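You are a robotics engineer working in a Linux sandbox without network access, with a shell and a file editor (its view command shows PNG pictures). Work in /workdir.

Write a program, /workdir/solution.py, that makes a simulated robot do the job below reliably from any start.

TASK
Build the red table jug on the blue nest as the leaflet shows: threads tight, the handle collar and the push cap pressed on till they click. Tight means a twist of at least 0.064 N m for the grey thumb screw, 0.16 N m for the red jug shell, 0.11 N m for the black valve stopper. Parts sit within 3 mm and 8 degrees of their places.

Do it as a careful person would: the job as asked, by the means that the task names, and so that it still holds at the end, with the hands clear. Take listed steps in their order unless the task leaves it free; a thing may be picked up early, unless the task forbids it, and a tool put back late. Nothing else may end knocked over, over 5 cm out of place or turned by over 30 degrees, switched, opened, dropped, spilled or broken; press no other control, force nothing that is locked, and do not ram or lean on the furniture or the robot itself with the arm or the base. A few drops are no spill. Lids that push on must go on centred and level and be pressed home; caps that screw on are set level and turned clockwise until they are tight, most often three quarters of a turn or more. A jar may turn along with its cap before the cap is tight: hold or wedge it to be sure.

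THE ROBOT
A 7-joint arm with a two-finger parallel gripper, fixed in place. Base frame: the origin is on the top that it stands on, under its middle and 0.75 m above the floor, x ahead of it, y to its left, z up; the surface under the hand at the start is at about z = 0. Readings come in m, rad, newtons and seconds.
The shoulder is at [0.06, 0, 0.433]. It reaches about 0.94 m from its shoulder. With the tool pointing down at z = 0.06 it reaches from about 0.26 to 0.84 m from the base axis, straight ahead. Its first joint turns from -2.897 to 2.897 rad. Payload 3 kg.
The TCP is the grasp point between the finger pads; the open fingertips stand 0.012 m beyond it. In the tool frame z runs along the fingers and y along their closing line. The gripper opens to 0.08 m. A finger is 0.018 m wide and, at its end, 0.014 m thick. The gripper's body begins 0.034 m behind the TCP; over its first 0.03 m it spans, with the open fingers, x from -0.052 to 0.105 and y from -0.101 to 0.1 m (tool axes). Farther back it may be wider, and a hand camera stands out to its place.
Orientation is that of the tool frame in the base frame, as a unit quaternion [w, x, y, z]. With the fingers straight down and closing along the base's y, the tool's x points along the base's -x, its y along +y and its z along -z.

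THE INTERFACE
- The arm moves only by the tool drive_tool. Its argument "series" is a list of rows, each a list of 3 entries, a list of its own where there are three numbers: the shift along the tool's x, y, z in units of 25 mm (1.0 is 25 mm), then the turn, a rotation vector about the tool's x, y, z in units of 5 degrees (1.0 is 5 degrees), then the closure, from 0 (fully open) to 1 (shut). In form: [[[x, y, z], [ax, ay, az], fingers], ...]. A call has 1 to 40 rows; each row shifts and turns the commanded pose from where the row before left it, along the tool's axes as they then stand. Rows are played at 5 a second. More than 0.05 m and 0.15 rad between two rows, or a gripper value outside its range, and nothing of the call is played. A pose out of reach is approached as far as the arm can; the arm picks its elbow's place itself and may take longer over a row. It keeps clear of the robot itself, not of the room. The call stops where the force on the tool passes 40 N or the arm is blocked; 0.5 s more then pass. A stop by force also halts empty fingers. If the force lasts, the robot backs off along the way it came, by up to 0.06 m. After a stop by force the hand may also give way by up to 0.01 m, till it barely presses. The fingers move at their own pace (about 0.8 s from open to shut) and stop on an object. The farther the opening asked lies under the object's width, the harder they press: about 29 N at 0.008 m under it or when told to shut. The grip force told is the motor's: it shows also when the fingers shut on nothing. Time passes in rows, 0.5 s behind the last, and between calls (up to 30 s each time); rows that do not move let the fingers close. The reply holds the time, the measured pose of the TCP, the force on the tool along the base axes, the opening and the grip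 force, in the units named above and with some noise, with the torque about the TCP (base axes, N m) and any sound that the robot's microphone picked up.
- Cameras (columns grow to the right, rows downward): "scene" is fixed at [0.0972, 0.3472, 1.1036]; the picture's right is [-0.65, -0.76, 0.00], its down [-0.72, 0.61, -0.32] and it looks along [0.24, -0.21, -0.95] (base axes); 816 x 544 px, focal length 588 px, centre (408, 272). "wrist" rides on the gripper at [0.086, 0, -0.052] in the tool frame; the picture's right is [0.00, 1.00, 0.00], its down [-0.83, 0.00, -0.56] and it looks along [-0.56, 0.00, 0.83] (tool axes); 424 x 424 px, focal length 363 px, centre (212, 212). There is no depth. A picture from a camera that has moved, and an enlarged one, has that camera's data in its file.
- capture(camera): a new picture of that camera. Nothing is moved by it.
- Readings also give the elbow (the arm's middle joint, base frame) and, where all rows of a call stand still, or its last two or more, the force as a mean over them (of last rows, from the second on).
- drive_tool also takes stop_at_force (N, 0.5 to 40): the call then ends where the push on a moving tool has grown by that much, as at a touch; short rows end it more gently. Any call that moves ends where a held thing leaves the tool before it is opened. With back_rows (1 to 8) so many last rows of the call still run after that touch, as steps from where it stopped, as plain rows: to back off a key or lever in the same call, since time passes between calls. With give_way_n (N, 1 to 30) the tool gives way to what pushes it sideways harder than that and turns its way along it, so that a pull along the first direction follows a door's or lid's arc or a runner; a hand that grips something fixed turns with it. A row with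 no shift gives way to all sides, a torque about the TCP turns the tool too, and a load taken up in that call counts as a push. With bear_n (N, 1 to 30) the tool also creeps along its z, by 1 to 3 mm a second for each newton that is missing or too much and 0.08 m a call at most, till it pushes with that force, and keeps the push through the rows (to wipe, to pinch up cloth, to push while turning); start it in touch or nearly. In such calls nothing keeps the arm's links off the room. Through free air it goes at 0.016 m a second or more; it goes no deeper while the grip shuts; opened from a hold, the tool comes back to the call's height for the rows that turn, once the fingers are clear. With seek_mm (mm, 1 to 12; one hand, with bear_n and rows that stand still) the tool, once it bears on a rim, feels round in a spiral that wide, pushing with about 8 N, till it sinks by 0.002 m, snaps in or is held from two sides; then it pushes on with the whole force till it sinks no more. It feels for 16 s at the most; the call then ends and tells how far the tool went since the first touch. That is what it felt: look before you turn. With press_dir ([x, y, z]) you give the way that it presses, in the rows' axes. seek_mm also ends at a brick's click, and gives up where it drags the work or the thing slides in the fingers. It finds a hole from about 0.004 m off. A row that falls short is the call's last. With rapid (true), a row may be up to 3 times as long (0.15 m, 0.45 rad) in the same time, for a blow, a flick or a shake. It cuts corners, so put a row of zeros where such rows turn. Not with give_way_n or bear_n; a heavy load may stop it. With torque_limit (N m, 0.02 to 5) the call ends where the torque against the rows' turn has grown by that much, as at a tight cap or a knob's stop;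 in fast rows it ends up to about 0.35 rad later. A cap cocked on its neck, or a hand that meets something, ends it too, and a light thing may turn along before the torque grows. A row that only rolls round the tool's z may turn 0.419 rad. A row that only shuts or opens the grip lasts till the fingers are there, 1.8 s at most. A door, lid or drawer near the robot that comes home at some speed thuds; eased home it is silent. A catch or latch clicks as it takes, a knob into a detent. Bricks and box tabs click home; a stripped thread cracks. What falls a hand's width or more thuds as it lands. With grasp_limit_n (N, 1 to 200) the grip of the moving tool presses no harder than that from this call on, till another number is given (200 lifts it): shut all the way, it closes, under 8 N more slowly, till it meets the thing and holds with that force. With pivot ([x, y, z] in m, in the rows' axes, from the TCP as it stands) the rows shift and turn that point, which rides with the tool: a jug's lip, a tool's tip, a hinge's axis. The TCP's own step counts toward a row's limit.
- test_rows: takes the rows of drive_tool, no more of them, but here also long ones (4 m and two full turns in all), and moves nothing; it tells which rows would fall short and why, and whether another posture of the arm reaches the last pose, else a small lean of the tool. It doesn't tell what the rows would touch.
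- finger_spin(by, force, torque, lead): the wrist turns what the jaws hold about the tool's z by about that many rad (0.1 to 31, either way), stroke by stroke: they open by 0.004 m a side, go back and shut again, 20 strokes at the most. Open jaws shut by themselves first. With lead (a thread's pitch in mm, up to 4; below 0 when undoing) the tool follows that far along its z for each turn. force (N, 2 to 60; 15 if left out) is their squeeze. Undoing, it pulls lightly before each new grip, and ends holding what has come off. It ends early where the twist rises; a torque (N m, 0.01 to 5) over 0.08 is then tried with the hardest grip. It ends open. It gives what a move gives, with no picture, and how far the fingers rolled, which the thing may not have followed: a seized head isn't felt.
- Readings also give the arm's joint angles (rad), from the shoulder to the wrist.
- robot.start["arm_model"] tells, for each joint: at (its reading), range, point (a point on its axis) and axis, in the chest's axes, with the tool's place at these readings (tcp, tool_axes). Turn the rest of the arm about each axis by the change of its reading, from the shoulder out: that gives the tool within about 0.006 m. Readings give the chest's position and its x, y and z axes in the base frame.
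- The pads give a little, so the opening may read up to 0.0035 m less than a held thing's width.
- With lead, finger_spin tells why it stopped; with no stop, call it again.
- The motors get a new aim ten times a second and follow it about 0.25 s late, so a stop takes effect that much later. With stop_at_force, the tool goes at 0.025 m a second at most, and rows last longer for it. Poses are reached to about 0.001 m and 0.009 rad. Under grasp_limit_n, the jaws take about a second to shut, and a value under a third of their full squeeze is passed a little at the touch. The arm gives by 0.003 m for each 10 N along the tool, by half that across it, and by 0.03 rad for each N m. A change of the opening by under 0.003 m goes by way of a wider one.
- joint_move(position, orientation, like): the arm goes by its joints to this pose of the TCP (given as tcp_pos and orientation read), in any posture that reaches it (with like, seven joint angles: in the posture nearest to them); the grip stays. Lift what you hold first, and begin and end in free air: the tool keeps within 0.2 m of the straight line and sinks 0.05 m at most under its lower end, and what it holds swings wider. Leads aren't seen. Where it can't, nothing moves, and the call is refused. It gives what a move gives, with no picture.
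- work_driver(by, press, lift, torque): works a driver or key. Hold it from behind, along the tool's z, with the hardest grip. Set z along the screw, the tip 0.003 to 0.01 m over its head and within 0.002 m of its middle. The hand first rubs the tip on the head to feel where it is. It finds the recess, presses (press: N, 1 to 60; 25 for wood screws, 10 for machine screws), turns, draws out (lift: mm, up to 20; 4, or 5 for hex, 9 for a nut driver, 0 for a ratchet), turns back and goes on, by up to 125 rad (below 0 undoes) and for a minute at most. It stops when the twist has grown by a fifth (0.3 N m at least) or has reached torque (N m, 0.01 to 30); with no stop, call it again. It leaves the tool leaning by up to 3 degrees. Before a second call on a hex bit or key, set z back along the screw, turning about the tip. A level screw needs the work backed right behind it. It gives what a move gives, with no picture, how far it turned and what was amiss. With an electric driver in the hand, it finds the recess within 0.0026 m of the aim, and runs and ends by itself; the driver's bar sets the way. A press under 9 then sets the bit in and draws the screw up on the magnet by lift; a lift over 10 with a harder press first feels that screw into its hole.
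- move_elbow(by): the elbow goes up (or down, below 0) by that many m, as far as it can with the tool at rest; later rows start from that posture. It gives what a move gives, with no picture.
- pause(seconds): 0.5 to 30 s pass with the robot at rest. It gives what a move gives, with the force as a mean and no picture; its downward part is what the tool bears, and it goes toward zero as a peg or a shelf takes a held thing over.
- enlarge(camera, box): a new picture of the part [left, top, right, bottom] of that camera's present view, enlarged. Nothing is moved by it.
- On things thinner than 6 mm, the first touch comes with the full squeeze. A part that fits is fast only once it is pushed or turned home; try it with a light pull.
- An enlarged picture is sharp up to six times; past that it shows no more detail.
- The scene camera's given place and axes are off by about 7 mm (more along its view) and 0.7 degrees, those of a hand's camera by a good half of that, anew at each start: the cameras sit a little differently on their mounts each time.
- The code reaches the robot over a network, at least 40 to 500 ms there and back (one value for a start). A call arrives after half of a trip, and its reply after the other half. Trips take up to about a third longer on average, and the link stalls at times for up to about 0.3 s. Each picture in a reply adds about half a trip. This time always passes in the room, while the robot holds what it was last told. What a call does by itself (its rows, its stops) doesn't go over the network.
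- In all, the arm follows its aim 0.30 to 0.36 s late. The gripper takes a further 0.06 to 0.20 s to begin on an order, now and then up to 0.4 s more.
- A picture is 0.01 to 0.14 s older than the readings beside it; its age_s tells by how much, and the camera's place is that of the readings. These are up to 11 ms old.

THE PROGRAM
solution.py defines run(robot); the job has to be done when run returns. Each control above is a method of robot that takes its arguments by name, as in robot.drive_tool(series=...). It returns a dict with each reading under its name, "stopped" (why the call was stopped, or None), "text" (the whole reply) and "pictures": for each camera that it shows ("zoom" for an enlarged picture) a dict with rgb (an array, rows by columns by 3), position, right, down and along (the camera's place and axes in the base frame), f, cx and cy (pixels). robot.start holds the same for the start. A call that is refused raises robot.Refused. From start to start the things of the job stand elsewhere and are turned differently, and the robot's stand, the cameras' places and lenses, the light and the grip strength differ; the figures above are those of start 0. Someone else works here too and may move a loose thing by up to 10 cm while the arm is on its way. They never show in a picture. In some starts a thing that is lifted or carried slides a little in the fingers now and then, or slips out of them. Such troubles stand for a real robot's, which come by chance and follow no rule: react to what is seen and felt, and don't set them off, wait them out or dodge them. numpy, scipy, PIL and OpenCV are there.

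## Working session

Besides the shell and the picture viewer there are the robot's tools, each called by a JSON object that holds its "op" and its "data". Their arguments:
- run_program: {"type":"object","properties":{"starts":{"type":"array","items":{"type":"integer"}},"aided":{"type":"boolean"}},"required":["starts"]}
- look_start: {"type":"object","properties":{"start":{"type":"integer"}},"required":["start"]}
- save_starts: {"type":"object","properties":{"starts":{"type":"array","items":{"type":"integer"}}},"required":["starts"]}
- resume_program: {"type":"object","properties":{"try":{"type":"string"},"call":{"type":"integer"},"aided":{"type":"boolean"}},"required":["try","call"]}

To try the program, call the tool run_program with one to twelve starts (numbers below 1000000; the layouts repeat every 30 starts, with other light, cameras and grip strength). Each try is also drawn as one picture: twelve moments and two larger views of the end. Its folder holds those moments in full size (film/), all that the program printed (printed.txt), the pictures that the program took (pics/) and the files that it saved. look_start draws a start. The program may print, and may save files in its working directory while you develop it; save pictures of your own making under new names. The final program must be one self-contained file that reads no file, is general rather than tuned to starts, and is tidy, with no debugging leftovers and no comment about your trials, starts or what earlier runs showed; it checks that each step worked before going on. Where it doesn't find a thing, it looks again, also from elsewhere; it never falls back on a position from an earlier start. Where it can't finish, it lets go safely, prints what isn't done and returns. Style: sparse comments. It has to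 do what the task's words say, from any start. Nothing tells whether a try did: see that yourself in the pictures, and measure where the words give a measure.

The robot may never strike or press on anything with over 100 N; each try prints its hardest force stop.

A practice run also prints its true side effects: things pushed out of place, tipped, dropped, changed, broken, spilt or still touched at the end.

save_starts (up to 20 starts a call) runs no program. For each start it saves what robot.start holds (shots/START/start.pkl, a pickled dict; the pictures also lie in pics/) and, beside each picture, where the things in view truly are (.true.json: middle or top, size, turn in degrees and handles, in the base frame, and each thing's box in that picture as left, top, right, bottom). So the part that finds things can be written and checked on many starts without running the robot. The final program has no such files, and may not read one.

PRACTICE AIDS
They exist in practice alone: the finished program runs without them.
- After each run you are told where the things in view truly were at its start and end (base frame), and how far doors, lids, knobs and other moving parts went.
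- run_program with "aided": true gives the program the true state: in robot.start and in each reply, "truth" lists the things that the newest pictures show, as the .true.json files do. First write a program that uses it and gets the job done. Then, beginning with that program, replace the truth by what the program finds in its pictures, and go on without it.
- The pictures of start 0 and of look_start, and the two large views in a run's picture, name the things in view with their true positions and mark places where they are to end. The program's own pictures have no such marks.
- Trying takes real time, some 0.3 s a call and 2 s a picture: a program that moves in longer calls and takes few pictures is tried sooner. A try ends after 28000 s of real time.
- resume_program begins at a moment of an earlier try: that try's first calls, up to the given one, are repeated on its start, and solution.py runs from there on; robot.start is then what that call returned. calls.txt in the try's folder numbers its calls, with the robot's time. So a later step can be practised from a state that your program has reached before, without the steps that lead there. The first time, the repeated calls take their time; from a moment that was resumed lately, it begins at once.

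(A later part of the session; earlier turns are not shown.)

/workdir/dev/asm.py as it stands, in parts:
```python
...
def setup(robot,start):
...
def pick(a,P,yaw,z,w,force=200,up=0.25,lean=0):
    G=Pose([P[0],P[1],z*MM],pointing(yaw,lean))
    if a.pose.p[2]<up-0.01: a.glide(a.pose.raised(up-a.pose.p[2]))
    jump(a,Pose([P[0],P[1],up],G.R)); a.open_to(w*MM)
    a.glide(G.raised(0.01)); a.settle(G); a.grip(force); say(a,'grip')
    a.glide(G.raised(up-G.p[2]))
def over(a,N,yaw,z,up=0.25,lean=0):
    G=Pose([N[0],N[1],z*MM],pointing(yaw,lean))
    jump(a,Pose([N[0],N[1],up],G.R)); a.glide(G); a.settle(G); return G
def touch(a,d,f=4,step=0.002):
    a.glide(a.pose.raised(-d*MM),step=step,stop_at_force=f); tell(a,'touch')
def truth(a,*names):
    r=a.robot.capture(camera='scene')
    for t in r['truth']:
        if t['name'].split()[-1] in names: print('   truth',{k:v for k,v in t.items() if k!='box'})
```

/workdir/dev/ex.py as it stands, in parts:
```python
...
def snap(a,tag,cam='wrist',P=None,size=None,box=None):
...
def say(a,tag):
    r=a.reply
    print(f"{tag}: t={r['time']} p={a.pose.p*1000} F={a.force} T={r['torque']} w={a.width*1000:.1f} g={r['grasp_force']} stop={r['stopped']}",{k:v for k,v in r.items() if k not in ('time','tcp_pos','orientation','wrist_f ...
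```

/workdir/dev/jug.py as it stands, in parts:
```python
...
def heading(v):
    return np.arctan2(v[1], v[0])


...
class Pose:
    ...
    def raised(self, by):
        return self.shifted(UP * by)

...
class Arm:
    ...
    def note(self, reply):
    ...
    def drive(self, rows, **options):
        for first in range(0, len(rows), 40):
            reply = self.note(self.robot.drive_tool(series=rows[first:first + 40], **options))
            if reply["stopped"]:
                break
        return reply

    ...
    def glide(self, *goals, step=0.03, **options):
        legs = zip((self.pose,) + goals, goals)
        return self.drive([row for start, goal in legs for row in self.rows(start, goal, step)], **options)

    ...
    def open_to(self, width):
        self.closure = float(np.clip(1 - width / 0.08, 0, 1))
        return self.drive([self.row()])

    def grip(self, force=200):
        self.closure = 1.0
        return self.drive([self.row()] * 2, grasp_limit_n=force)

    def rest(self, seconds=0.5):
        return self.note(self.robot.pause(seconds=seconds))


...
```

```bash
cd /workdir; head -42 runs/011_start0/printed.txt | cut -c1-200
```

```text
regrip: t=61.7 p=[443.   81.7  46.3] F=[-0.37 -0.75  0.27] T=[0.07, -0.01, 0.01] w=30.7 g=28.6 stop=None {}
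[-0.016  0.644  0.023  2.484 -1.114  0.017 -1.782]
   truth {'name': 'grey thumb screw', 'centre': [0.442, 0.082, 0.041], 'size': [0.032, 0.032, 0.025], 'yaw': -91.0, 'tilt': 0, 'foot_top_z': [0.028, 0.053]}
2.55 z=46.4 yaw=2.751 Tz=[0.13, 0.09, 0.1] F=[-1.48 -3.11  1.6 ] None []
2.70 z=46.6 yaw=2.597 Tz=[0.09, 0.06, 0.04] F=[ 0.63 -3.98  0.24] None []
2.85 z=46.7 yaw=2.446 Tz=[0.05, 0.08, 0.02] F=[ 0.55 -3.88  0.56] None []
3.00 z=46.8 yaw=2.301 Tz=[0.02, 0.06, 0.07] F=[ 0.61 -4.27  1.05] None []
   truth {'name': 'grey thumb screw', 'centre': [0.442, 0.081, 0.041], 'size': [0.032, 0.032, 0.025], 'yaw': -125.0, 'tilt': 1, 'foot_top_z': [0.028, 0.054]}
3.15 z=46.6 yaw=2.144 Tz=[0.07, 0.06, 0.08] F=[-0.41 -5.27  1.05] None []
3.30 z=46.6 yaw=1.996 Tz=[0.1, 0.08, 0.1] F=[-0.29 -5.88  1.45] None []
3.45 z=46.7 yaw=1.847 Tz=[0.03, 0.05, 0.04] F=[-0.53 -5.39  1.43] None []
3.60 z=46.7 yaw=1.700 Tz=[0.09, 0.03, 0.04] F=[-0.03 -5.19  0.59] None []
   truth {'name': 'grey thumb screw', 'centre': [0.442, 0.082, 0.041], 'size': [0.032, 0.032, 0.025], 'yaw': -159.0, 'tilt': 0, 'foot_top_z': [0.028, 0.053]}
3.75 z=46.6 yaw=1.545 Tz=[0.08, 0.08, 0.08] F=[-0.74 -2.35  1.06] None []
3.90 z=46.5 yaw=1.399 Tz=[0.11, 0.07, 0.07] F=[-2.61 -4.14  1.49] None []
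4.05 z=46.6 yaw=1.250 Tz=[0.08, 0.08, 0.06] F=[-3.12 -4.01  2.01] None []
4.20 z=46.5 yaw=1.096 Tz=[0.13, 0.05, 0.04] F=[-1.1  -2.42  0.75] None []
   truth {'name': 'grey thumb screw', 'centre': [0.442, 0.081, 0.041], 'size': [0.032, 0.032, 0.025], 'yaw': 167.0, 'tilt': 0, 'foot_top_z': [0.028, 0.053]}
4.35 z=46.6 yaw=0.951 Tz=[0.08, 0.09, 0.08] F=[-1.07 -2.65  1.13] None []
4.50 z=46.7 yaw=0.797 Tz=[0.08, 0.11, 0.09] F=[-2.54 -3.74  1.75] None []
4.65 z=46.6 yaw=0.647 Tz=[0.06, 0.09, 0.04] F=[-3.89 -3.16  1.66] None []
4.80 z=46.4 yaw=0.499 Tz=[0.09, 0.08, 0.1] F=[-5.23 -3.4   4.68] None []
   truth {'name': 'grey thumb screw', 'centre': [0.442, 0.081, 0.04], 'size': [0.032, 0.032, 0.025], 'yaw': 133.0, 'tilt': 0, 'foot_top_z': [0.028, 0.053]}
4.95 z=46.5 yaw=0.348 Tz=[0.08, 0.06, 0.07] F=[-2.98 -4.45  1.82] None []
5.10 z=46.6 yaw=0.198 Tz=[0.08, 0.05, 0.09] F=[-4.67 -1.87  1.88] None []
5.25 z=46.7 yaw=0.050 Tz=[0.09, 0.02, 0.1] F=[-4.51 -2.54  1.88] None []
5.40 z=46.6 yaw=-0.104 Tz=[0.06, 0.04, 0.08] F=[-1.55 -1.96  0.66] None []
   truth {'name': 'grey thumb screw', 'centre': [0.442, 0.081, 0.04], 'size': [0.032, 0.032, 0.025], 'yaw': 98.0, 'tilt': 1, 'foot_top_z': [0.028, 0.053]}
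5.55 z=46.6 yaw=-0.251 Tz=[0.07, 0.11, 0.06] F=[-3.55 -0.45  1.31] None []
5.70 z=46.5 yaw=-0.399 Tz=[0.05, 0.07, 0.04] F=[-5.91 -2.21  4.54] None []
5.85 z=46.5 yaw=-0.549 Tz=[0.06, 0.08, 0.05] F=[-5.19 -1.07  4.11] None []
6.00 z=46.4 yaw=-0.700 Tz=[0.09, 0.06, 0.03] F=[-3.93 -0.94  2.17] None []
   truth {'name': 'grey thumb screw', 'centre': [0.442, 0.081, 0.04], 'size': [0.032, 0.032, 0.025], 'yaw': 64.0, 'tilt': 0, 'foot_top_z': [0.027, 0.053]}
6.15 z=46.3 yaw=-0.851 Tz=[0.1, 0.06, 0.04] F=[-4.59 -0.26  4.41] None []
6.30 z=46.3 yaw=-0.999 Tz=[0.05, 0.07, 0.06] F=[-4.93 -1.06  4.87] None []
6.45 z=46.3 yaw=-1.148 Tz=[0.14, 0.02, 0.02] F=[-3.59 -0.54  2.03] None []
6.60 z=46.3 yaw=-1.299 Tz=[0.06, 0.07, 0.07] F=[-3.66 -0.19  4.59] None []
   truth {'name': 'grey thumb screw', 'centre': [0.442, 0.081, 0.04], 'size': [0.032, 0.032, 0.025], 'yaw': 30.0, 'tilt': 0, 'foot_top_z': [0.027, 0.052]}
6.75 z=46.3 yaw=-1.450 Tz=[0.07, 0.06, 0.03] F=[-4.65 -0.41  4.36] None []
6.90 z=46.3 yaw=-1.596 Tz=[0.08, 0.04, 0.05] F=[-2.34  1.94  1.03] None []
time: 163.5
tcp_pos: [0.4421, 0.0819, 0.0463]
```

```bash
cd /workdir; cat >> dev/asm.py <<'E'
def spin(a,**k):
    a.note(a.robot.finger_spin(**k)); a.closure=1-a.width/0.08; say(a,f'spin {k}')
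def ramp(a,name,d=0.04,n=20,lim=0.9):
    a.grip(); say(a,'regrip'); tot=0
    for k in range(n):
        a.drive([a.row(spin=(0,0,d))]); tot+=d
        r=a.reply; t=[r['torque'][2],a.rest()['torque'][2]]
        print(f'{tot:.2f} z={a.pose.p[2]*1000:.1f} yaw={heading(-a.pose.R[:,0]):.3f} Tz={t} F={a.force}',r['stopped'],r.get('sound',''),[k for k in r if 'sound' in k or 'hear' in k])
        if k%4==3: truth(a,name)
        if abs(np.mean(t))>lim or a.joints[6]>2.0: break
E
cat > solution.py <<'E'
import sys; sys.path.insert(0,'/workdir/dev')
from asm import *
def run(robot):
    a,T=setup(robot,0); N=np.array([0.4425,0.0815,0])
    spin(a,by=25,force=15,torque=0.16,lead=1.5); truth(a,'screw','foot')
    spin(a,by=25,force=15,torque=0.16,lead=1.5); truth(a,'screw','foot')
    print(a.joints)
    ramp(a,'screw',0.05,24)
E
```

```text
(no output)
```

{"op": "resume_program", "data": {"try": "runs/009_start0", "call": 42, "aided": true}}

```text
start 0: the program ran to its end; ended at 165 s after 59 calls; force stops 1, the hardest at 40 N; side effects: tj foot is still touched; tj screw is still touched; picture: runs/012_start0/film.png
truly, at the start (base frame, m): black jug foot middle [0.35, 0.304, 0.013], turned -129.0 degrees; brown rubber cushion middle [0.73, 0.269, 0.01], turned 9.0 degrees; wide glass liner middle [0.629, 0.079, 0.056], turned 28.0 degrees; white neck gasket middle [0.543, -0.019, 0.006], turned -49.0 degrees; gold trim ring middle [0.274, -0.005, 0.005], turned -158.0 degrees; steel tea strainer middle [0.41, -0.316, 0.023], turned -58.0 degrees; yellow valve pin middle [0.466, 0.007, 0.015], turned 8.0 degrees; grey thumb screw middle [0.581, 0.301, 0.013], turned 46.0 degrees; red jug shell middle [0.834, 0.141, 0.072], turned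 133.0 degrees; black handle collar middle [0.362, -0.246, 0.063], turned 45.0 degrees; black valve stopper middle [0.258, -0.122, 0.014], turned -137.0 degrees; red push cap middle [0.331, -0.147, 0.009], turned 20.0 degrees; jug leaflet middle [0.667, -0.138, 0.133], turned -135.0 degrees
truly, at the end (base frame, m): black jug foot middle [0.442, 0.081, 0.025], turned -138.0 degrees; brown rubber cushion middle [0.73, 0.269, 0.01], turned 9.0 degrees; wide glass liner middle [0.629, 0.079, 0.056], turned 28.0 degrees; white neck gasket middle [0.543, -0.019, 0.006], turned -49.0 degrees; gold trim ring middle [0.274, -0.005, 0.005], turned -158.0 degrees; yellow valve pin middle [0.466, 0.007, 0.015], turned 8.0 degrees; grey thumb screw middle [0.442, 0.081, 0.039], turned -70.0 degrees; red jug shell middle [0.834, 0.141, 0.072], turned 133.0 degrees; black valve stopper middle [0.258, -0.122, 0.014], turned -137.0 degrees; red push cap middle [0.331, -0.147, 0.009], turned 20.0 degrees; jug leaflet middle [0.667, -0.138, 0.133], turned -135.0 degrees
[0.06, -0.02] F=[0.11 0.41 0.4 ] None  []
0.15 z=46.6 yaw=0.611 Tz=[0.01, 0.04] F=[ 1.48 -1.92  0.31] None  []
0.20 z=46.6 yaw=0.555 Tz=[0.0, 0.0] F=[ 0.51 -0.4   0.3 ] None  []
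   truth {'name': 'grey thumb screw', 'centre': [0.442, 0.081, 0.039], 'size': [0.032, 0.032, 0.025], 'yaw': -13.0, 'tilt': 0, 'foot_top_z': [0.027, 0.052]}
0.25 z=47.2 yaw=0.511 Tz=[-0.02, 0.0] F=[ 0.99 -0.65 -0.18] None  []
0.30 z=47.0 yaw=0.456 Tz=[0.02, 0.03] F=[ 0.63 -0.09 -0.21] None  []
0.35 z=46.9 yaw=0.413 Tz=[0.04, 0.02] F=[ 0.15  0.08 -0.09] None  []
0.40 z=46.9 yaw=0.358 Tz=[0.02, 0.03] F=[ 0.25 -0.21 -0.08] None  []
   truth {'name': 'grey thumb screw', 'centre': [0.442, 0.081, 0.04], 'size': [0.032, 0.032, 0.025], 'yaw': -25.0, 'tilt': 0, 'foot_top_z': [0.027, 0.052]}
0.45 z=46.8 yaw=0.311 Tz=[0.03, 0.03] F=[ 0.07 -0.15  0.02] None  []
0.50 z=46.7 yaw=0.261 Tz=[0.02, 0.05] F=[ 0.   -0.01 -0.19] None  []
0.55 z=46.7 yaw=0.212 Tz=[0.04, 0.07] F=[ 0.33 -0.46  0.1 ] None  []
0.60 z=46.6 yaw=0.160 Tz=[0.08, 0.03] F=[-0.16  0.23  0.15] None  []
   truth {'name': 'grey thumb screw', 'centre': [0.442, 0.081, 0.04], 'size': [0.032, 0.032, 0.025], 'yaw': -36.0, 'tilt': 0, 'foot_top_z': [0.027, 0.052]}
0.65 z=46.6 yaw=0.108 Tz=[0.07, 0.04] F=[-0.14  0.05  0.02] None  []
0.70 z=46.6 yaw=0.060 Tz=[0.06, 0.04] F=[0.18 0.07 0.07] None  []
0.75 z=46.5 yaw=0.012 Tz=[0.06, 0.04] F=[-0.11 -0.04 -0.22] None  []
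0.80 z=46.5 yaw=-0.042 Tz=[0.07, 0.06] F=[ 0.   -0.03 -0.05] None  []
   truth {'name': 'grey thumb screw', 'centre': [0.442, 0.081, 0.039], 'size': [0.032, 0.032, 0.025], 'yaw': -48.0, 'tilt': 0, 'foot_top_z': [0.027, 0.052]}
0.85 z=46.4 yaw=-0.090 Tz=[0.11, 0.06] F=[-0.01  0.22  0.08] None  []
0.90 z=46.3 yaw=-0.138 Tz=[0.11, 0.12] F=[-1.65 -2.49  0.31] None  []
0.95 z=46.3 yaw=-0.190 Tz=[0.1, 0.07] F=[-1.75 -1.8   0.49] None  []
1.00 z=46.4 yaw=-0.235 Tz=[0.08, 0.08] F=[-0.17  0.29 -0.03] None  []
   truth {'name': 'grey thumb screw', 'centre': [0.442, 0.081, 0.039], 'size': [0.032, 0.032, 0.025], 'yaw': -59.0, 'tilt': 0, 'foot_top_z': [0.027, 0.052]}
1.05 z=46.3 yaw=-0.287 Tz=[0.08, 0.09] F=[-0.13  0.19 -0.06] None  []
1.10 z=46.3 yaw=-0.339 Tz=[0.1, 0.08] F=[ 0.36 -0.1   0.35] None  []
1.15 z=46.3 yaw=-0.384 Tz=[0.1, 0.12] F=[ 0.14 -0.06  0.13] None  []
1.20 z=46.2 yaw=-0.438 Tz=[0.12, 0.1] F=[-0.01  0.11  0.01] None  []
   truth {'name': 'grey thumb screw', 'centre': [0.442, 0.081, 0.039], 'size': [0.032, 0.032, 0.025], 'yaw': -70.0, 'tilt': 0, 'foot_top_z': [0.027, 0.052]}
```

```bash
cd /workdir; head -14 runs/012_start0/printed.txt | cut -c1-300
```

```text
spin {'by': 25, 'force': 15, 'torque': 0.16, 'lead': 1.5}: t=94.7 p=[442.2  81.3  46.3] F=[0.13 0.75 2.41] T=[-0.01, 0.02, 0.01] w=42.1 g=0.1 stop=the force on the tool passed its limit at 40 N (the readings are from after the stop); the commanded pose is now the measured one {'stops so far': '1, th
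   truth {'name': 'black jug foot', 'centre': [0.442, 0.081, 0.025], 'size': [0.092, 0.092, 0.026], 'yaw': -133.0, 'tilt': 0, 'foot_top_z': [0.012, 0.038]}
   truth {'name': 'grey thumb screw', 'centre': [0.442, 0.081, 0.04], 'size': [0.032, 0.032, 0.025], 'yaw': 49.0, 'tilt': 0, 'foot_top_z': [0.027, 0.052]}
spin {'by': 25, 'force': 15, 'torque': 0.16, 'lead': 1.5}: t=111.1 p=[442.   81.3  46.6] F=[-0.18  0.07 -0.1 ] T=[0.02, 0.0, -0.02] w=47.5 g=0.0 stop=the twist at the wrist rose to the torque asked for {'stops so far': '1, the hardest at 40 N', 'fingers rolled': 0.838, 'strokes': 2}
   truth {'name': 'black jug foot', 'centre': [0.442, 0.081, 0.025], 'size': [0.092, 0.092, 0.026], 'yaw': -136.0, 'tilt': 0, 'foot_top_z': [0.012, 0.038]}
   truth {'name': 'grey thumb screw', 'centre': [0.442, 0.081, 0.039], 'size': [0.032, 0.032, 0.025], 'yaw': -2.0, 'tilt': 0, 'foot_top_z': [0.027, 0.052]}
[ 0.204  0.62  -0.021  2.604 -0.126 -0.089 -0.447]
regrip: t=112.9 p=[442.   81.3  46.6] F=[-0.06 -0.09  0.15] T=[-0.04, 0.01, 0.03] w=30.5 g=29.9 stop=None {'stops so far': '1, the hardest at 40 N'}
0.05 z=46.6 yaw=0.711 Tz=[0.02, -0.02] F=[0.95 0.4  0.15] None  []
0.10 z=46.6 yaw=0.660 Tz=[0.06, -0.02] F=[0.11 0.41 0.4 ] None  []
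0.15 z=46.6 yaw=0.611 Tz=[0.01, 0.04] F=[ 1.48 -1.92  0.31] None  []
0.20 z=46.6 yaw=0.555 Tz=[0.0, 0.0] F=[ 0.51 -0.4   0.3 ] None  []
   truth {'name': 'grey thumb screw', 'centre': [0.442, 0.081, 0.039], 'size': [0.032, 0.032, 0.025], 'yaw': -13.0, 'tilt': 0, 'foot_top_z': [0.027, 0.052]}
0.25 z=47.2 yaw=0.511 Tz=[-0.02, 0.0] F=[ 0.99 -0.65 -0.18] None  []
```

```bash
cd /workdir; cat > solution.py <<'E'
import sys; sys.path.insert(0,'/workdir/dev')
from asm import *
def run(robot):
    a,T=setup(robot,0); N=np.array([0.4425,0.0815,0])
    a.open_to(0.042); a.drive([a.row(spin=(0,0,-.4))]*7)
    ramp(a,'screw',0.12,40,1.2); print(a.reply['text'])
E
tail -3 runs/012_start0/calls.txt
```

```text
99 164.0 s drive_tool
100 165.2 s pause
101 165.3 s capture
```

{"op": "resume_program", "data": {"try": "runs/012_start0", "call": 101, "aided": true}}

```text
start 0: the program ran to its end; ended at 288 s after 93 calls; force stops 1, the hardest at 40 N; side effects: tj screw is still touched; picture: runs/013_start0/film.png
truly, at the start (base frame, m): black jug foot middle [0.35, 0.304, 0.013], turned -129.0 degrees; brown rubber cushion middle [0.73, 0.269, 0.01], turned 9.0 degrees; wide glass liner middle [0.629, 0.079, 0.056], turned 28.0 degrees; white neck gasket middle [0.543, -0.019, 0.006], turned -49.0 degrees; gold trim ring middle [0.274, -0.005, 0.005], turned -158.0 degrees; steel tea strainer middle [0.41, -0.316, 0.023], turned -58.0 degrees; yellow valve pin middle [0.466, 0.007, 0.015], turned 8.0 degrees; grey thumb screw middle [0.581, 0.301, 0.013], turned 46.0 degrees; red jug shell middle [0.834, 0.141, 0.072], turned 133.0 degrees; black handle collar middle [0.362, -0.246, 0.063], turned 45.0 degrees; black valve stopper middle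 [0.258, -0.122, 0.014], turned -137.0 degrees; red push cap middle [0.331, -0.147, 0.009], turned 20.0 degrees; jug leaflet middle [0.667, -0.138, 0.133], turned -135.0 degrees
truly, at the end (base frame, m): black jug foot middle [0.442, 0.081, 0.025], turned -138.0 degrees; brown rubber cushion middle [0.73, 0.269, 0.01], turned 9.0 degrees; wide glass liner middle [0.629, 0.079, 0.056], turned 28.0 degrees; gold trim ring middle [0.274, -0.005, 0.005], turned -158.0 degrees; yellow valve pin middle [0.466, 0.007, 0.015], turned 8.0 degrees; grey thumb screw middle [0.442, 0.081, 0.038], turned 42.0 degrees; red jug shell middle [0.834, 0.141, 0.072], turned 133.0 degrees; black valve stopper middle [0.258, -0.122, 0.014], turned -137.0 degrees; red push cap middle [0.331, -0.147, 0.009], turned 20.0 degrees; jug leaflet middle [0.667, -0.138, 0.133], turned -135.0 degrees
0.67  0.26] None  []
2.76 z=47.0 yaw=0.231 Tz=[0.45, 0.42] F=[ 0.89 -0.13  0.19] None  []
2.88 z=46.9 yaw=0.108 Tz=[0.33, 0.33] F=[ 0.07 -0.27 -0.18] None  []
   truth {'name': 'grey thumb screw', 'centre': [0.442, 0.081, 0.038], 'size': [0.032, 0.032, 0.025], 'yaw': 42.0, 'tilt': 0, 'foot_top_z': [0.025, 0.051]}
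3.00 z=46.9 yaw=-0.012 Tz=[0.28, 0.3] F=[0.56 0.06 0.2 ] None  []
3.12 z=46.9 yaw=-0.124 Tz=[0.54, 0.57] F=[ 0.05 -0.48  0.1 ] None  []
3.24 z=46.8 yaw=-0.251 Tz=[0.48, 0.45] F=[ 0.06 -0.23  0.18] None  []
3.36 z=46.8 yaw=-0.374 Tz=[0.38, 0.33] F=[-0.21  0.11 -0.11] None  []
   truth {'name': 'grey thumb screw', 'centre': [0.442, 0.081, 0.038], 'size': [0.032, 0.032, 0.025], 'yaw': 42.0, 'tilt': 0, 'foot_top_z': [0.025, 0.05]}
3.48 z=46.8 yaw=-0.501 Tz=[0.16, 0.16] F=[ 0.42 -0.33  0.12] None  []
3.60 z=46.8 yaw=-0.608 Tz=[0.49, 0.54] F=[ 0.86 -0.62 -0.2 ] None  []
3.72 z=46.8 yaw=-0.728 Tz=[0.53, 0.49] F=[ 0.33  0.07 -0.15] None  []
3.84 z=46.8 yaw=-0.854 Tz=[0.4, 0.4] F=[ 0.04 -0.08  0.13] None  []
   truth {'name': 'grey thumb screw', 'centre': [0.442, 0.081, 0.038], 'size': [0.032, 0.032, 0.025], 'yaw': 42.0, 'tilt': 0, 'foot_top_z': [0.025, 0.05]}
3.96 z=46.9 yaw=-0.977 Tz=[0.26, 0.27] F=[-0.07  1.    0.37] None  []
4.08 z=46.9 yaw=-1.097 Tz=[0.42, 0.41] F=[-1.35 -1.96  0.65] None  []
4.20 z=46.9 yaw=-1.208 Tz=[0.56, 0.56] F=[ 0.38 -0.58  0.12] None  []
4.32 z=46.9 yaw=-1.330 Tz=[0.44, 0.36] F=[0.84 0.17 0.24] None  []
   truth {'name': 'grey thumb screw', 'centre': [0.442, 0.081, 0.038], 'size': [0.032, 0.032, 0.025], 'yaw': 42.0, 'tilt': 1, 'foot_top_z': [0.025, 0.051]}
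4.44 z=46.9 yaw=-1.452 Tz=[0.29, 0.34] F=[ 0.57 -1.17  0.24] None  []
4.56 z=46.9 yaw=-1.574 Tz=[0.24, 0.25] F=[ 0.22 -1.05  0.13] None  []
4.68 z=46.9 yaw=-1.687 Tz=[0.59, 0.62] F=[-0.55  0.22  0.29] None  []
4.80 z=46.9 yaw=-1.813 Tz=[0.51, 0.44] F=[-0.43  0.    0.38] None  []
   truth {'name': 'grey thumb screw', 'centre': [0.442, 0.081, 0.038], 'size': [0.032, 0.032, 0.025], 'yaw': 42.0, 'tilt': 1, 'foot_top_z': [0.025, 0.051]}
time: 287.2
tcp_pos: [0.4418, 0.0819, 0.0469]
orientation: [0.004, 0.787, 0.616, 0.009]
wrist_force: [0.8, -0.5, 0.9]
mean force: [-0.43, 0.0, 0.38]
torque: [-0.02, 0.0, 0.44]
grip_width: 0.031
grasp_force: 29.4
joint angles: [0.372, 0.644, 0.042, 2.494, 1.108, -0.033, 1.11]
elbow: [0.2972, 0.0928, 0.6353]
chest position: [-0.0001, -0.0001, 0.4329]
chest axes: [[1.0, 0.0, 0.0], [0.0, 1.0, 0.0], [0.0, 0.0, 1.0]]
stops so far: 1, the hardest at 40 N
```

```bash
cd /workdir; head -34 runs/013_start0/printed.txt | cut -c1-160
```

```text
regrip: t=199.9 p=[442.3  81.6  47.3] F=[ 0.11 -0.59  0.07] T=[0.01, 0.05, 0.04] w=30.6 g=29.1 stop=None {'stops so far': '1, the hardest at 40 N'}
0.12 z=47.1 yaw=2.871 Tz=[0.44, 0.46] F=[ 0.86 -2.59  0.44] None  []
0.24 z=47.1 yaw=2.747 Tz=[0.29, 0.27] F=[-0.48  0.17  0.32] None  []
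0.36 z=47.1 yaw=2.626 Tz=[0.21, 0.18] F=[ 0.55 -0.13  0.22] None  []
0.48 z=47.1 yaw=2.518 Tz=[0.57, 0.54] F=[ 0.75 -0.25  0.03] None  []
   truth {'name': 'grey thumb screw', 'centre': [0.442, 0.081, 0.038], 'size': [0.032, 0.032, 0.025], 'yaw': 42.0, 'tilt': 0, 'foot_top_z': [0.025, 0.05]}
0.60 z=47.1 yaw=2.392 Tz=[0.48, 0.45] F=[0.04 0.37 0.37] None  []
0.72 z=47.1 yaw=2.272 Tz=[0.35, 0.33] F=[-0.19  0.21 -0.01] None  []
0.84 z=47.1 yaw=2.147 Tz=[0.23, 0.23] F=[ 1.14 -0.62  0.12] None  []
0.96 z=47.1 yaw=2.032 Tz=[0.45, 0.45] F=[0.27 1.38 0.28] None  []
   truth {'name': 'grey thumb screw', 'centre': [0.442, 0.081, 0.038], 'size': [0.032, 0.032, 0.025], 'yaw': 42.0, 'tilt': 0, 'foot_top_z': [0.025, 0.05]}
1.08 z=47.2 yaw=1.916 Tz=[0.56, 0.51] F=[0.52 0.66 0.35] None  []
1.20 z=47.0 yaw=1.791 Tz=[0.4, 0.44] F=[-0.14  0.28  2.43] None  []
1.32 z=46.8 yaw=1.668 Tz=[0.3, 0.28] F=[ 0.36 -0.26  0.34] None  []
1.44 z=46.8 yaw=1.545 Tz=[0.3, 0.33] F=[ 0.36 -0.31 -0.25] None  []
   truth {'name': 'grey thumb screw', 'centre': [0.442, 0.081, 0.038], 'size': [0.032, 0.032, 0.025], 'yaw': 42.0, 'tilt': 0, 'foot_top_z': [0.025, 0.05]}
1.56 z=46.8 yaw=1.442 Tz=[0.64, 0.6] F=[0.54 0.64 0.16] None  []
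1.68 z=46.8 yaw=1.314 Tz=[0.46, 0.47] F=[0.56 0.27 0.34] None  []
1.80 z=46.8 yaw=1.187 Tz=[0.31, 0.32] F=[ 0.5  -0.91  0.26] None  []
1.92 z=46.7 yaw=1.063 Tz=[0.19, 0.15] F=[ 0.41 -0.97 -0.05] None  []
   truth {'name': 'grey thumb screw', 'centre': [0.442, 0.081, 0.038], 'size': [0.032, 0.032, 0.025], 'yaw': 43.0, 'tilt': 0, 'foot_top_z': [0.025, 0.051]}
2.04 z=46.9 yaw=0.954 Tz=[0.53, 0.55] F=[1.59 0.69 0.17] None  []
2.16 z=46.9 yaw=0.832 Tz=[0.46, 0.41] F=[-1.08 -1.93  0.17] None  []
2.28 z=46.9 yaw=0.711 Tz=[0.39, 0.4] F=[-0.12  0.29 -0.09] None  []
2.40 z=47.0 yaw=0.580 Tz=[0.24, 0.18] F=[ 1.41 -2.96  0.15] None  []
   truth {'name': 'grey thumb screw', 'centre': [0.442, 0.081, 0.038], 'size': [0.032, 0.032, 0.025], 'yaw': 43.0, 'tilt': 0, 'foot_top_z': [0.025, 0.051]}
2.52 z=46.9 yaw=0.471 Tz=[0.43, 0.42] F=[ 1.67 -0.11  0.03] None  []
2.64 z=47.0 yaw=0.352 Tz=[0.5, 0.48] F=[-1.79 -0.67  0.26] None  []
2.76 z=47.0 yaw=0.231 Tz=[0.45, 0.42] F=[ 0.89 -0.13  0.19] None  []
2.88 z=46.9 yaw=0.108 Tz=[0.33, 0.33] F=[ 0.07 -0.27 -0.18] None  []
   truth {'name': 'grey thumb screw', 'centre': [0.442, 0.081, 0.038], 'size': [0.032, 0.032, 0.025], 'yaw': 42.0, 'tilt': 0, 'foot_top_z': [0.025, 0.051]}
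3.00 z=46.9 yaw=-0.012 Tz=[0.28, 0.3] F=[0.56 0.06 0.2 ] None  []
3.12 z=46.9 yaw=-0.124 Tz=[0.54, 0.57] F=[ 0.05 -0.48  0.1 ] None  []
3.24 z=46.8 yaw=-0.251 Tz=[0.48, 0.45] F=[ 0.06 -0.23  0.18] None  []
```

```bash
cd /workdir; cat >> dev/asm.py <<'E'
def curve(a,name,lead,w,d=0.3,n=60,lim=0.4,back=4.4):
    tot=0
    for k in range(n):
        if a.joints[6]>1.2:
            a.open_to(w*MM); a.drive([a.row(spin=(0,0,-back/11))]*11); a.grip(); print('regrip',a.joints)
        a.drive([a.row((0,0,lead*MM*d/TAU),(0,0,d))]); tot+=d
        r=a.reply; r2=a.rest(); t=[r['torque'][2],r2['torque'][2]]
        s=''
        if k%3==2:
            for x in a.robot.capture(camera='scene')['truth']:
                if x['name'].split()[-1]==name: s=f"{x['yaw']} {x['tilt']} {x['foot_top_z']}"
        print(f'{tot:.2f} z={a.pose.p[2]*1000:.1f} Tz={t} F={np.round(a.force,1)}',r['stopped'] or '',r.get('sound',''),s)
        if abs(np.mean(t))>lim: break
E
cat > solution.py <<'E'
import sys; sys.path.insert(0,'/workdir/dev')
from asm import *
def run(robot):
    a,T=setup(robot,0); N=np.array([0.4425,0.0815,0])
    curve(a,'screw',1.5,42)
E
```

```text
(no output)
```

{"op": "resume_program", "data": {"try": "runs/009_start0", "call": 42, "aided": true}}

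```text
start 0: the program ran to its end; ended at 110 s after 56 calls; force stops 0; side effects: tj foot is still touched; tj screw is still touched; picture: runs/014_start0/film.png
truly, at the start (base frame, m): black jug foot middle [0.35, 0.304, 0.013], turned -129.0 degrees; brown rubber cushion middle [0.73, 0.269, 0.01], turned 9.0 degrees; wide glass liner middle [0.629, 0.079, 0.056], turned 28.0 degrees; white neck gasket middle [0.543, -0.019, 0.006], turned -49.0 degrees; gold trim ring middle [0.274, -0.005, 0.005], turned -158.0 degrees; steel tea strainer middle [0.41, -0.316, 0.023], turned -58.0 degrees; yellow valve pin middle [0.466, 0.007, 0.015], turned 8.0 degrees; grey thumb screw middle [0.581, 0.301, 0.013], turned 46.0 degrees; red jug shell middle [0.834, 0.141, 0.072], turned 133.0 degrees; black handle collar middle [0.362, -0.246, 0.063], turned 45.0 degrees; black valve stopper middle [0.258, -0.122, 0.014], turned -137.0 degrees; red push cap middle [0.331, -0.147, 0.009], turned 20.0 degrees; jug leaflet middle [0.667, -0.138, 0.133], turned -135.0 degrees
truly, at the end (base frame, m): black jug foot middle [0.442, 0.081, 0.025], turned -138.0 degrees; brown rubber cushion middle [0.73, 0.269, 0.01], turned 9.0 degrees; wide glass liner middle [0.629, 0.079, 0.056], turned 28.0 degrees; gold trim ring middle [0.274, -0.005, 0.005], turned -158.0 degrees; grey thumb screw middle [0.442, 0.081, 0.04], turned 22.0 degrees; red jug shell middle [0.834, 0.141, 0.072], turned 133.0 degrees; black valve stopper middle [0.258, -0.122, 0.014], turned -137.0 degrees; red push cap middle [0.331, -0.147, 0.009], turned 20.0 degrees; jug leaflet middle [0.667, -0.138, 0.133], turned -135.0 degrees
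0.30 z=47.3 Tz=[0.02, 0.01] F=[ 0.2 -1.1  2.7]   
0.60 z=47.2 Tz=[-0.01, 0.02] F=[-0.6 -0.4  6.1]   
0.90 z=47.1 Tz=[-0.01, 0.04] F=[-0.6 -0.9  3.8]   -7.0 0 [0.029, 0.054]
1.20 z=47.1 Tz=[0.04, -0.01] F=[-0.3 -3.5  3.6]   
1.50 z=47.0 Tz=[0.03, 0.07] F=[-2.2 -2.3  4.1]   
1.80 z=46.7 Tz=[-0.01, 0.0] F=[-0.2 -2.5  3.7]   -58.0 0 [0.029, 0.054]
2.10 z=46.6 Tz=[0.01, 0.01] F=[-1.9 -1.3  4. ]   
2.40 z=46.4 Tz=[0.01, 0.0] F=[-2.8 -2.3  6.7]   
regrip [ 0.075  0.642 -0.044  2.51  -0.958 -0.028 -1.499]
2.70 z=44.9 Tz=[0.13, 0.08] F=[-0.5 -2.6  0. ]   -109.0 0 [0.028, 0.054]
3.00 z=44.7 Tz=[0.05, 0.05] F=[-2.2 -2.7  1.2]   
3.30 z=44.6 Tz=[0.1, 0.13] F=[-3.4 -1.8  1.6]   
3.60 z=44.6 Tz=[0.12, 0.02] F=[-0.7 -0.5 -0. ]   -159.0 0 [0.028, 0.053]
3.90 z=44.4 Tz=[0.22, 0.23] F=[ 2.1  2.  -0. ]   
4.20 z=44.6 Tz=[0.13, 0.08] F=[0.1 0.3 0. ]   
4.50 z=44.4 Tz=[0.24, 0.19] F=[ 0.5 -1.1  0.2]   160.0 0 [0.028, 0.053]
4.80 z=44.3 Tz=[0.05, 0.0] F=[ 0.7 -0.9 -0.1]   
5.10 z=44.2 Tz=[0.24, 0.25] F=[-1.4 -2.5  0.7]   
5.40 z=44.3 Tz=[0.04, 0.01] F=[-1.9 -3.3  1.1]   110.0 0 [0.028, 0.053]
5.70 z=44.3 Tz=[0.26, 0.24] F=[-1.5 -2.7  0.5]   
6.00 z=44.3 Tz=[0.07, 0.08] F=[-2.9 -3.   0.5]   
6.30 z=44.1 Tz=[0.28, 0.32] F=[-2.5 -2.6  0.4]   57.0 0 [0.027, 0.053]
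6.60 z=44.1 Tz=[0.06, 0.07] F=[-2.3 -1.1  3. ]   
6.90 z=43.7 Tz=[0.41, 0.42] F=[-2.4  1.4  2.4]
```

```bash
cd /workdir; head -34 runs/014_start0/printed.txt | cut -c1-160
```

```text
0.30 z=47.3 Tz=[0.02, 0.01] F=[ 0.2 -1.1  2.7]   
0.60 z=47.2 Tz=[-0.01, 0.02] F=[-0.6 -0.4  6.1]   
0.90 z=47.1 Tz=[-0.01, 0.04] F=[-0.6 -0.9  3.8]   -7.0 0 [0.029, 0.054]
1.20 z=47.1 Tz=[0.04, -0.01] F=[-0.3 -3.5  3.6]   
1.50 z=47.0 Tz=[0.03, 0.07] F=[-2.2 -2.3  4.1]   
1.80 z=46.7 Tz=[-0.01, 0.0] F=[-0.2 -2.5  3.7]   -58.0 0 [0.029, 0.054]
2.10 z=46.6 Tz=[0.01, 0.01] F=[-1.9 -1.3  4. ]   
2.40 z=46.4 Tz=[0.01, 0.0] F=[-2.8 -2.3  6.7]   
regrip [ 0.075  0.642 -0.044  2.51  -0.958 -0.028 -1.499]
2.70 z=44.9 Tz=[0.13, 0.08] F=[-0.5 -2.6  0. ]   -109.0 0 [0.028, 0.054]
3.00 z=44.7 Tz=[0.05, 0.05] F=[-2.2 -2.7  1.2]   
3.30 z=44.6 Tz=[0.1, 0.13] F=[-3.4 -1.8  1.6]   
3.60 z=44.6 Tz=[0.12, 0.02] F=[-0.7 -0.5 -0. ]   -159.0 0 [0.028, 0.053]
3.90 z=44.4 Tz=[0.22, 0.23] F=[ 2.1  2.  -0. ]   
4.20 z=44.6 Tz=[0.13, 0.08] F=[0.1 0.3 0. ]   
4.50 z=44.4 Tz=[0.24, 0.19] F=[ 0.5 -1.1  0.2]   160.0 0 [0.028, 0.053]
4.80 z=44.3 Tz=[0.05, 0.0] F=[ 0.7 -0.9 -0.1]   
5.10 z=44.2 Tz=[0.24, 0.25] F=[-1.4 -2.5  0.7]   
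5.40 z=44.3 Tz=[0.04, 0.01] F=[-1.9 -3.3  1.1]   110.0 0 [0.028, 0.053]
5.70 z=44.3 Tz=[0.26, 0.24] F=[-1.5 -2.7  0.5]   
6.00 z=44.3 Tz=[0.07, 0.08] F=[-2.9 -3.   0.5]   
6.30 z=44.1 Tz=[0.28, 0.32] F=[-2.5 -2.6  0.4]   57.0 0 [0.027, 0.053]
6.60 z=44.1 Tz=[0.06, 0.07] F=[-2.3 -1.1  3. ]   
6.90 z=43.7 Tz=[0.41, 0.42] F=[-2.4  1.4  2.4]   
```

```bash
cd /workdir
cat > solution.py <<'E'
import sys; sys.path.insert(0,'/workdir/dev')
from asm import *
def run(robot):
    a,T=setup(robot,0); N=np.array([0.4425,0.0815,0])
    pick(a,T['screw']['centre'],2.5,25,45,up=0.15)
    G=over(a,N,3.0,25+35,up=0.15); print(a.joints)
    touch(a,15); 
    curve(a,'screw',1.5,42,lim=0.45)
E
```

```text
(no output)
```

{"op": "resume_program", "data": {"try": "runs/009_start0", "call": 19, "aided": true}}

```text
start 0: the program ran to its end; ended at 160 s after 128 calls; force stops 0; side effects: tj screw is still touched; picture: runs/015_start0/film.png
truly, at the start (base frame, m): black jug foot middle [0.35, 0.304, 0.013], turned -129.0 degrees; brown rubber cushion middle [0.73, 0.269, 0.01], turned 9.0 degrees; wide glass liner middle [0.629, 0.079, 0.056], turned 28.0 degrees; white neck gasket middle [0.543, -0.019, 0.006], turned -49.0 degrees; gold trim ring middle [0.274, -0.005, 0.005], turned -158.0 degrees; steel tea strainer middle [0.41, -0.316, 0.023], turned -58.0 degrees; yellow valve pin middle [0.466, 0.007, 0.015], turned 8.0 degrees; grey thumb screw middle [0.581, 0.301, 0.013], turned 46.0 degrees; red jug shell middle [0.834, 0.141, 0.072], turned 133.0 degrees; black handle collar middle [0.362, -0.246, 0.063], turned 45.0 degrees; black valve stopper middle [0.258, -0.122, 0.014], turned -137.0 degrees; red push cap middle [0.331, -0.147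, 0.009], turned 20.0 degrees; jug leaflet middle [0.667, -0.138, 0.133], turned -135.0 degrees
truly, at the end (base frame, m): black jug foot middle [0.442, 0.081, 0.025], turned -138.0 degrees; brown rubber cushion middle [0.73, 0.269, 0.01], turned 9.0 degrees; white neck gasket middle [0.543, -0.019, 0.006], turned -49.0 degrees; gold trim ring middle [0.274, -0.005, 0.005], turned -158.0 degrees; steel tea strainer middle [0.41, -0.316, 0.023], turned -58.0 degrees; yellow valve pin middle [0.466, 0.007, 0.015], turned 8.0 degrees; grey thumb screw middle [0.442, 0.081, 0.038], turned 71.0 degrees; red jug shell middle [0.834, 0.141, 0.072], turned 133.0 degrees; black handle collar middle [0.362, -0.246, 0.063], turned 45.0 degrees; jug leaflet middle [0.667, -0.138, 0.133], turned -135.0 degrees
 as was asked; the commanded pose now lies on the row's line, as far along as the tool got"}
    time: 49.2
0.30 z=54.8 Tz=[-0.01, -0.01] F=[-0.4  0.5  0.1]   
0.60 z=54.7 Tz=[-0.01, 0.04] F=[-0.3  0.2  0.1]   
0.90 z=54.7 Tz=[0.02, 0.0] F=[ 0.   0.1 -0.3]   
1.20 z=54.6 Tz=[0.03, -0.01] F=[ 0.2  0.4 -0.2]   
1.50 z=54.4 Tz=[0.02, 0.0] F=[ 0.4 -0.2 -0.4]   
1.80 z=54.4 Tz=[0.02, 0.02] F=[ 2.  -1.4 -0.3]   
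2.10 z=54.3 Tz=[-0.01, 0.02] F=[ 1.  -0.6 -0.1]   
2.40 z=54.3 Tz=[-0.01, 0.05] F=[ 1.6 -1.8  0.3]   
2.70 z=54.2 Tz=[0.06, 0.03] F=[ 2.4 -2.3 -0. ]   
3.00 z=54.2 Tz=[-0.01, 0.01] F=[ 2.2 -2.2  0.3]   
3.30 z=54.1 Tz=[0.04, 0.0] F=[ 0.3 -0.4  0.3]   
3.60 z=54.1 Tz=[0.03, -0.01] F=[ 0.3 -0.5 -0.1]   
3.90 z=53.9 Tz=[0.02, 0.0] F=[ 2.2 -1.7  0.5]   
4.20 z=53.7 Tz=[-0.02, 0.04] F=[ 0.5 -1.  -0.6]   
4.50 z=53.6 Tz=[-0.02, 0.04] F=[ 1.9 -0.9  0. ]   
4.80 z=53.3 Tz=[0.02, 0.02] F=[ 0.4 -0.   0.2]   
5.10 z=53.1 Tz=[-0.01, -0.03] F=[ 0.1 -0.2  0.1]   
regrip [ 0.251  0.599  0.028  2.606  0.309 -0.068 -2.327]
5.40 z=52.7 Tz=[-0.03, -0.01] F=[0.8 0.4 0.3]   
5.70 z=52.6 Tz=[-0.02, -0.01] F=[ 0.5  0.8 -0.3]   
6.00 z=52.5 Tz=[0.02, -0.07] F=[-0.   0.2  0. ]   
6.30 z=52.5 Tz=[0.0, 0.06] F=[ 1.4 -2.   0. ]   
6.60 z=52.4 Tz=[0.02, 0.01] F=[ 0.8 -0.6 -0.1]   
6.90 z=52.3 Tz=[0.01, -0.03] F=[ 0.5 -0.2  0. ]   
7.20 z=52.3 Tz=[0.01, 0.01] F=[ 1.6 -1.7  0.1]   
7.50 z=52.3 Tz=[0.0, 0.03] F=[ 0.5 -0.3  0.3]   
7.80 z=52.1 Tz=[0.04, -0.01] F=[ 1.9 -2.2  2.5]   
8.10 z=52.2 Tz=[0.0, 0.0] F=[ 2.1 -1.6  0.2]   
8.40 z=52.0 Tz=[0.0, 0.0] F=[ 1.7 -2.4  2.7]   
8.70 z=52.0 Tz=[0.01, -0.06] F=[ 1.  -3.2  0.6]   
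9.00 z=51.8 Tz=[0.0, 0.02] F=[-0.2 -0.4 -0.1]   
9.30 z=51.8 Tz=[-0.02, 0.01] F=[-0.1 -1.4  0. ]   
9.60 z=51.7 Tz=[-0.03, 0.0] F=[ 0.2 -0.  -0. ]   
regrip [ 0.274  0.607  0.038  2.59   0.464 -0.065 -2.354]
9.90 z=51.3 Tz=[0.04, -0.01] F=[ 1.6 -1.9 -0.2]   
10.20 z=51.0 Tz=[0.02, 0.04] F=[ 0.2 -0.6  0.1]   
10.50 z=50.8 Tz=[-0.01, -0.02] F=[ 0.6 -0.8 -0. ]   
10.80 z=50.8 Tz=[0.03, 0.01] F=[ 0.7 -0.4 -0.2]   
11.10 z=50.8 Tz=[0.04, 0.03] F=[ 0.6 -0.6  0.4]   
11.40 z=50.8 Tz=[-0.03, -0.02] F=[ 1.5 -1.8 -0.1]   
11.70 z=50.7 Tz=[0.02, -0.07] F=[ 0.6 -0.7  0.3]   
12.00 z=50.7 Tz=[-0.02, -0.01] F=[ 0.6 -0.3  0.2]   
12.30 z=50.7 Tz=[0.0, 0.03] F=[ 2.  -1.6 -0.1]   
12.60 z=50.7 Tz=[0.12, 0.11] F=[ 2.5 -1.9  0.3]   
12.90 z=50.7 Tz=[0.32, 0.24] F=[-0.4  1.5  0. ]   
13.20 z=50.7 Tz=[0.32, 0.32] F=[ 0.5 -1.   0.1]   
13.50 z=50.6 Tz=[0.51, 0.53] F=[ 0.1 -1.   0. ]
```

```bash
cd /workdir
cat >> dev/asm.py <<'E'
def say(a,tag):
    r=a.reply
    print(f"{tag}: t={r['time']} p={np.round(a.pose.p*1000,1)} F={np.round(a.force,1)} T={r['torque']} w={a.width*1000:.1f} stop={(r['stopped'] or '')[:60]}",{k:v for k,v in r.items() if k not in ('time','tcp_pos','orientation','wrist_force','mean force','torque','grip_width','grasp_force','stopped','text','joint angles','elbow','chest position','chest axes','pictures','truth','stops so far',"joints allow a turn about the tool's z of") and not k.startswith('stopped')})
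tell=say
def truth(a,*names):
    r=a.robot.capture(camera='wrist'); r2=a.robot.capture(camera='scene')
    for n in names:
        for t in r['truth']+r2['truth']:
            if t['name'].split()[-1]==n: print('   truth',n,t['centre'],t['yaw'],t['tilt'],t['foot_top_z']); break
def bear(a,f,n=3,**k):
    a.drive([a.row()]*n,bear_n=f,**k); say(a,f'bear{f}')
def leave(a,w,up=0.08):
    a.open_to(w*MM); a.glide(a.pose.raised(up))
E
cat > solution.py <<'E'
import sys; sys.path.insert(0,'/workdir/dev')
from asm import *
def run(robot):
    a,T=setup(robot,0); N=np.array([0.4425,0.0812,0])
    leave(a,45); snap(a,'screw on',P=N+[0,0,0.04],size=0.11)
    pick(a,T['cushion']['centre'],0.5,18,72,up=0.2)
    G=over(a,N,0.5,18+56,up=0.2); snap(a,'cushion')
    touch(a,15); bear(a,5); leave(a,72); truth(a,'cushion'); snap(a,'cushion on',P=N+[0,0,0.05],size=0.11)
    pick(a,T['liner']['centre'],1.2,108,60,up=0.28); a.rest(); say(a,'weight')
    G=over(a,N,0.5,108+70,up=0.28); snap(a,'liner')
    touch(a,25); bear(a,5); leave(a,60); truth(a,'liner'); snap(a,'liner on',P=N+[0,0,0.13],size=0.14)
    pick(a,T['gasket']['centre'],0.5,15,60,up=0.28)
    G=over(a,N,0.5,15+170,up=0.28); snap(a,'gasket')
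    touch(a,25); bear(a,5); leave(a,60); truth(a,'gasket'); snap(a,'gasket on',P=N+[0,0,0.16],size=0.1)
    pick(a,T['shell']['centre'],0.2,138,72,up=0.34,lean=0); a.rest(); say(a,'weight')
    G=over(a,N,3.0,138+175,up=0.34); snap(a,'shell'); print(a.joints)
    touch(a,160,step=0.005); bear(a,3); truth(a,'shell','liner','gasket')
E
tail -2 runs/015_start0/calls.txt
```

```text
146 159.9 s pause
147 160.1 s capture
```

{"op": "resume_program", "data": {"try": "runs/015_start0", "call": 147, "aided": true}}

```text
start 0: the program ran to its end; ended at 290 s after 96 calls; force stops 0; side effects: tj shell is still touched; picture: runs/016_start0/film.png
truly, at the start (base frame, m): black jug foot middle [0.35, 0.304, 0.013], turned -129.0 degrees; brown rubber cushion middle [0.73, 0.269, 0.01], turned 9.0 degrees; wide glass liner middle [0.629, 0.079, 0.056], turned 28.0 degrees; white neck gasket middle [0.543, -0.019, 0.006], turned -49.0 degrees; gold trim ring middle [0.274, -0.005, 0.005], turned -158.0 degrees; steel tea strainer middle [0.41, -0.316, 0.023], turned -58.0 degrees; yellow valve pin middle [0.466, 0.007, 0.015], turned 8.0 degrees; grey thumb screw middle [0.581, 0.301, 0.013], turned 46.0 degrees; red jug shell middle [0.834, 0.141, 0.072], turned 133.0 degrees; black handle collar middle [0.362, -0.246, 0.063], turned 45.0 degrees; black valve stopper middle [0.258, -0.122, 0.014], turned -137.0 degrees; red push cap middle [0.331, -0.147, 0.009], turned 20.0 degrees; jug leaflet middle [0.667, -0.138, 0.133], turned -135.0 degrees
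truly, at the end (base frame, m): black jug foot middle [0.442, 0.081, 0.025], turned -136.0 degrees; brown rubber cushion middle [0.772, 0.348, 0.01], turned 10.0 degrees; wide glass liner middle [0.441, 0.08, 0.107], turned -12.0 degrees; white neck gasket middle [0.442, 0.08, 0.161], turned -49.0 degrees; gold trim ring middle [0.274, -0.005, 0.005], turned -158.0 degrees; yellow valve pin middle [0.466, 0.007, 0.015], turned 8.0 degrees; red jug shell middle [0.442, 0.081, 0.106], turned -67.0 degrees; black handle collar middle [0.362, -0.246, 0.063], turned 45.0 degrees; black valve stopper middle [0.258, -0.122, 0.014], turned -137.0 degrees; red push cap middle [0.331, -0.147, 0.009], turned 20.0 degrees; jug leaflet middle [0.667, -0.138, 0.133], turned -135.0 degrees
grip: t=175.6 p=[729.7 269.   16.7] F=[ 0.2 -0.1  0. ] T=[-0.01, 0.0, -0.01] w=0.1 stop= {}
touch: t=188.9 p=[441.6  80.4  63.5] F=[ 0.5 -0.1  0.5] T=[0.02, 0.02, -0.02] w=0.1 stop=stopped in row 7: the force on the tool changed by as much a {}
bear5: t=190.3 p=[441.6  80.4  63.5] F=[-1.  -0.4  5.1] T=[0.0, 0.02, 0.02] w=0.1 stop= {}
   truth cushion [0.772, 0.348, 0.01] 10.0 0 [0.0, 0.019]
grip: t=206.7 p=[629.2  79.2 109. ] F=[-0.7 -0.2  1.5] T=[-0.03, 0.04, 0.0] w=36.9 stop= {}
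weight: t=209.8 p=[629.3  77.5 280. ] F=[ 0.4  0.  -1.1] T=[0.02, -0.03, 0.01] w=36.9 stop= {}
touch: t=220.3 p=[442.4  81.5 160.2] F=[1.2 0.5 0.5] T=[0.05, -0.02, 0.0] w=36.9 stop=stopped in row 11: the force on the tool changed by as much  {}
bear5: t=221.7 p=[442.7  81.6 160.1] F=[-0.1 -0.1  3.6] T=[-0.02, 0.05, 0.01] w=36.9 stop= {}
   truth liner [0.443, 0.081, 0.107] -12.0 0 [0.051, 0.163]
grip: t=238.9 p=[542.7 -19.6  15.2] F=[ 0.2  0.1 -0.2] T=[-0.02, 0.03, -0.02] w=42.3 stop= {}
touch: t=248.9 p=[441.7  81.8 174.9] F=[-0.1 -0.2 -0.2] T=[-0.03, -0.01, 0.03] w=42.3 stop=stopped in row 8: the force on the tool changed by as much a {}
bear5: t=250.2 p=[442.1  82.1 170. ] F=[0.  0.2 0.5] T=[0.01, 0.03, 0.0] w=42.3 stop= {}
   truth gasket [0.443, 0.082, 0.161] -49.0 0 [0.155, 0.166]
grip: t=268.0 p=[834.1 140.9 138.5] F=[0.1 0.  0.1] T=[-0.01, -0.02, 0.02] w=50.1 stop= {}
weight: t=271.3 p=[834.7 142.2 338.1] F=[-0.1  0.1 -0.8] T=[-0.01, -0.01, 0.01] w=50.1 stop= {}
[ 0.22  -0.278 -0.009  2.714 -0.012  0.707 -2.777]
touch: t=287.7 p=[443.3  80.5 176.3] F=[-0.5 -0.3 -0.7] T=[0.01, -0.03, -0.01] w=50.1 stop=stopped in row 30: the force on the tool changed by as much  {}
bear3: t=289.1 p=[443.5  80.7 173.5] F=[-0.1  0.1 -0.6] T=[-0.03, 0.01, 0.0] w=50.1 stop= {}
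   truth shell [0.442, 0.081, 0.107] -67.0 1 [0.034, 0.179]
   truth liner [0.441, 0.08, 0.107] -12.0 0 [0.051, 0.163]
   truth gasket [0.442, 0.08, 0.161] -49.0 0 [0.155, 0.166]
```

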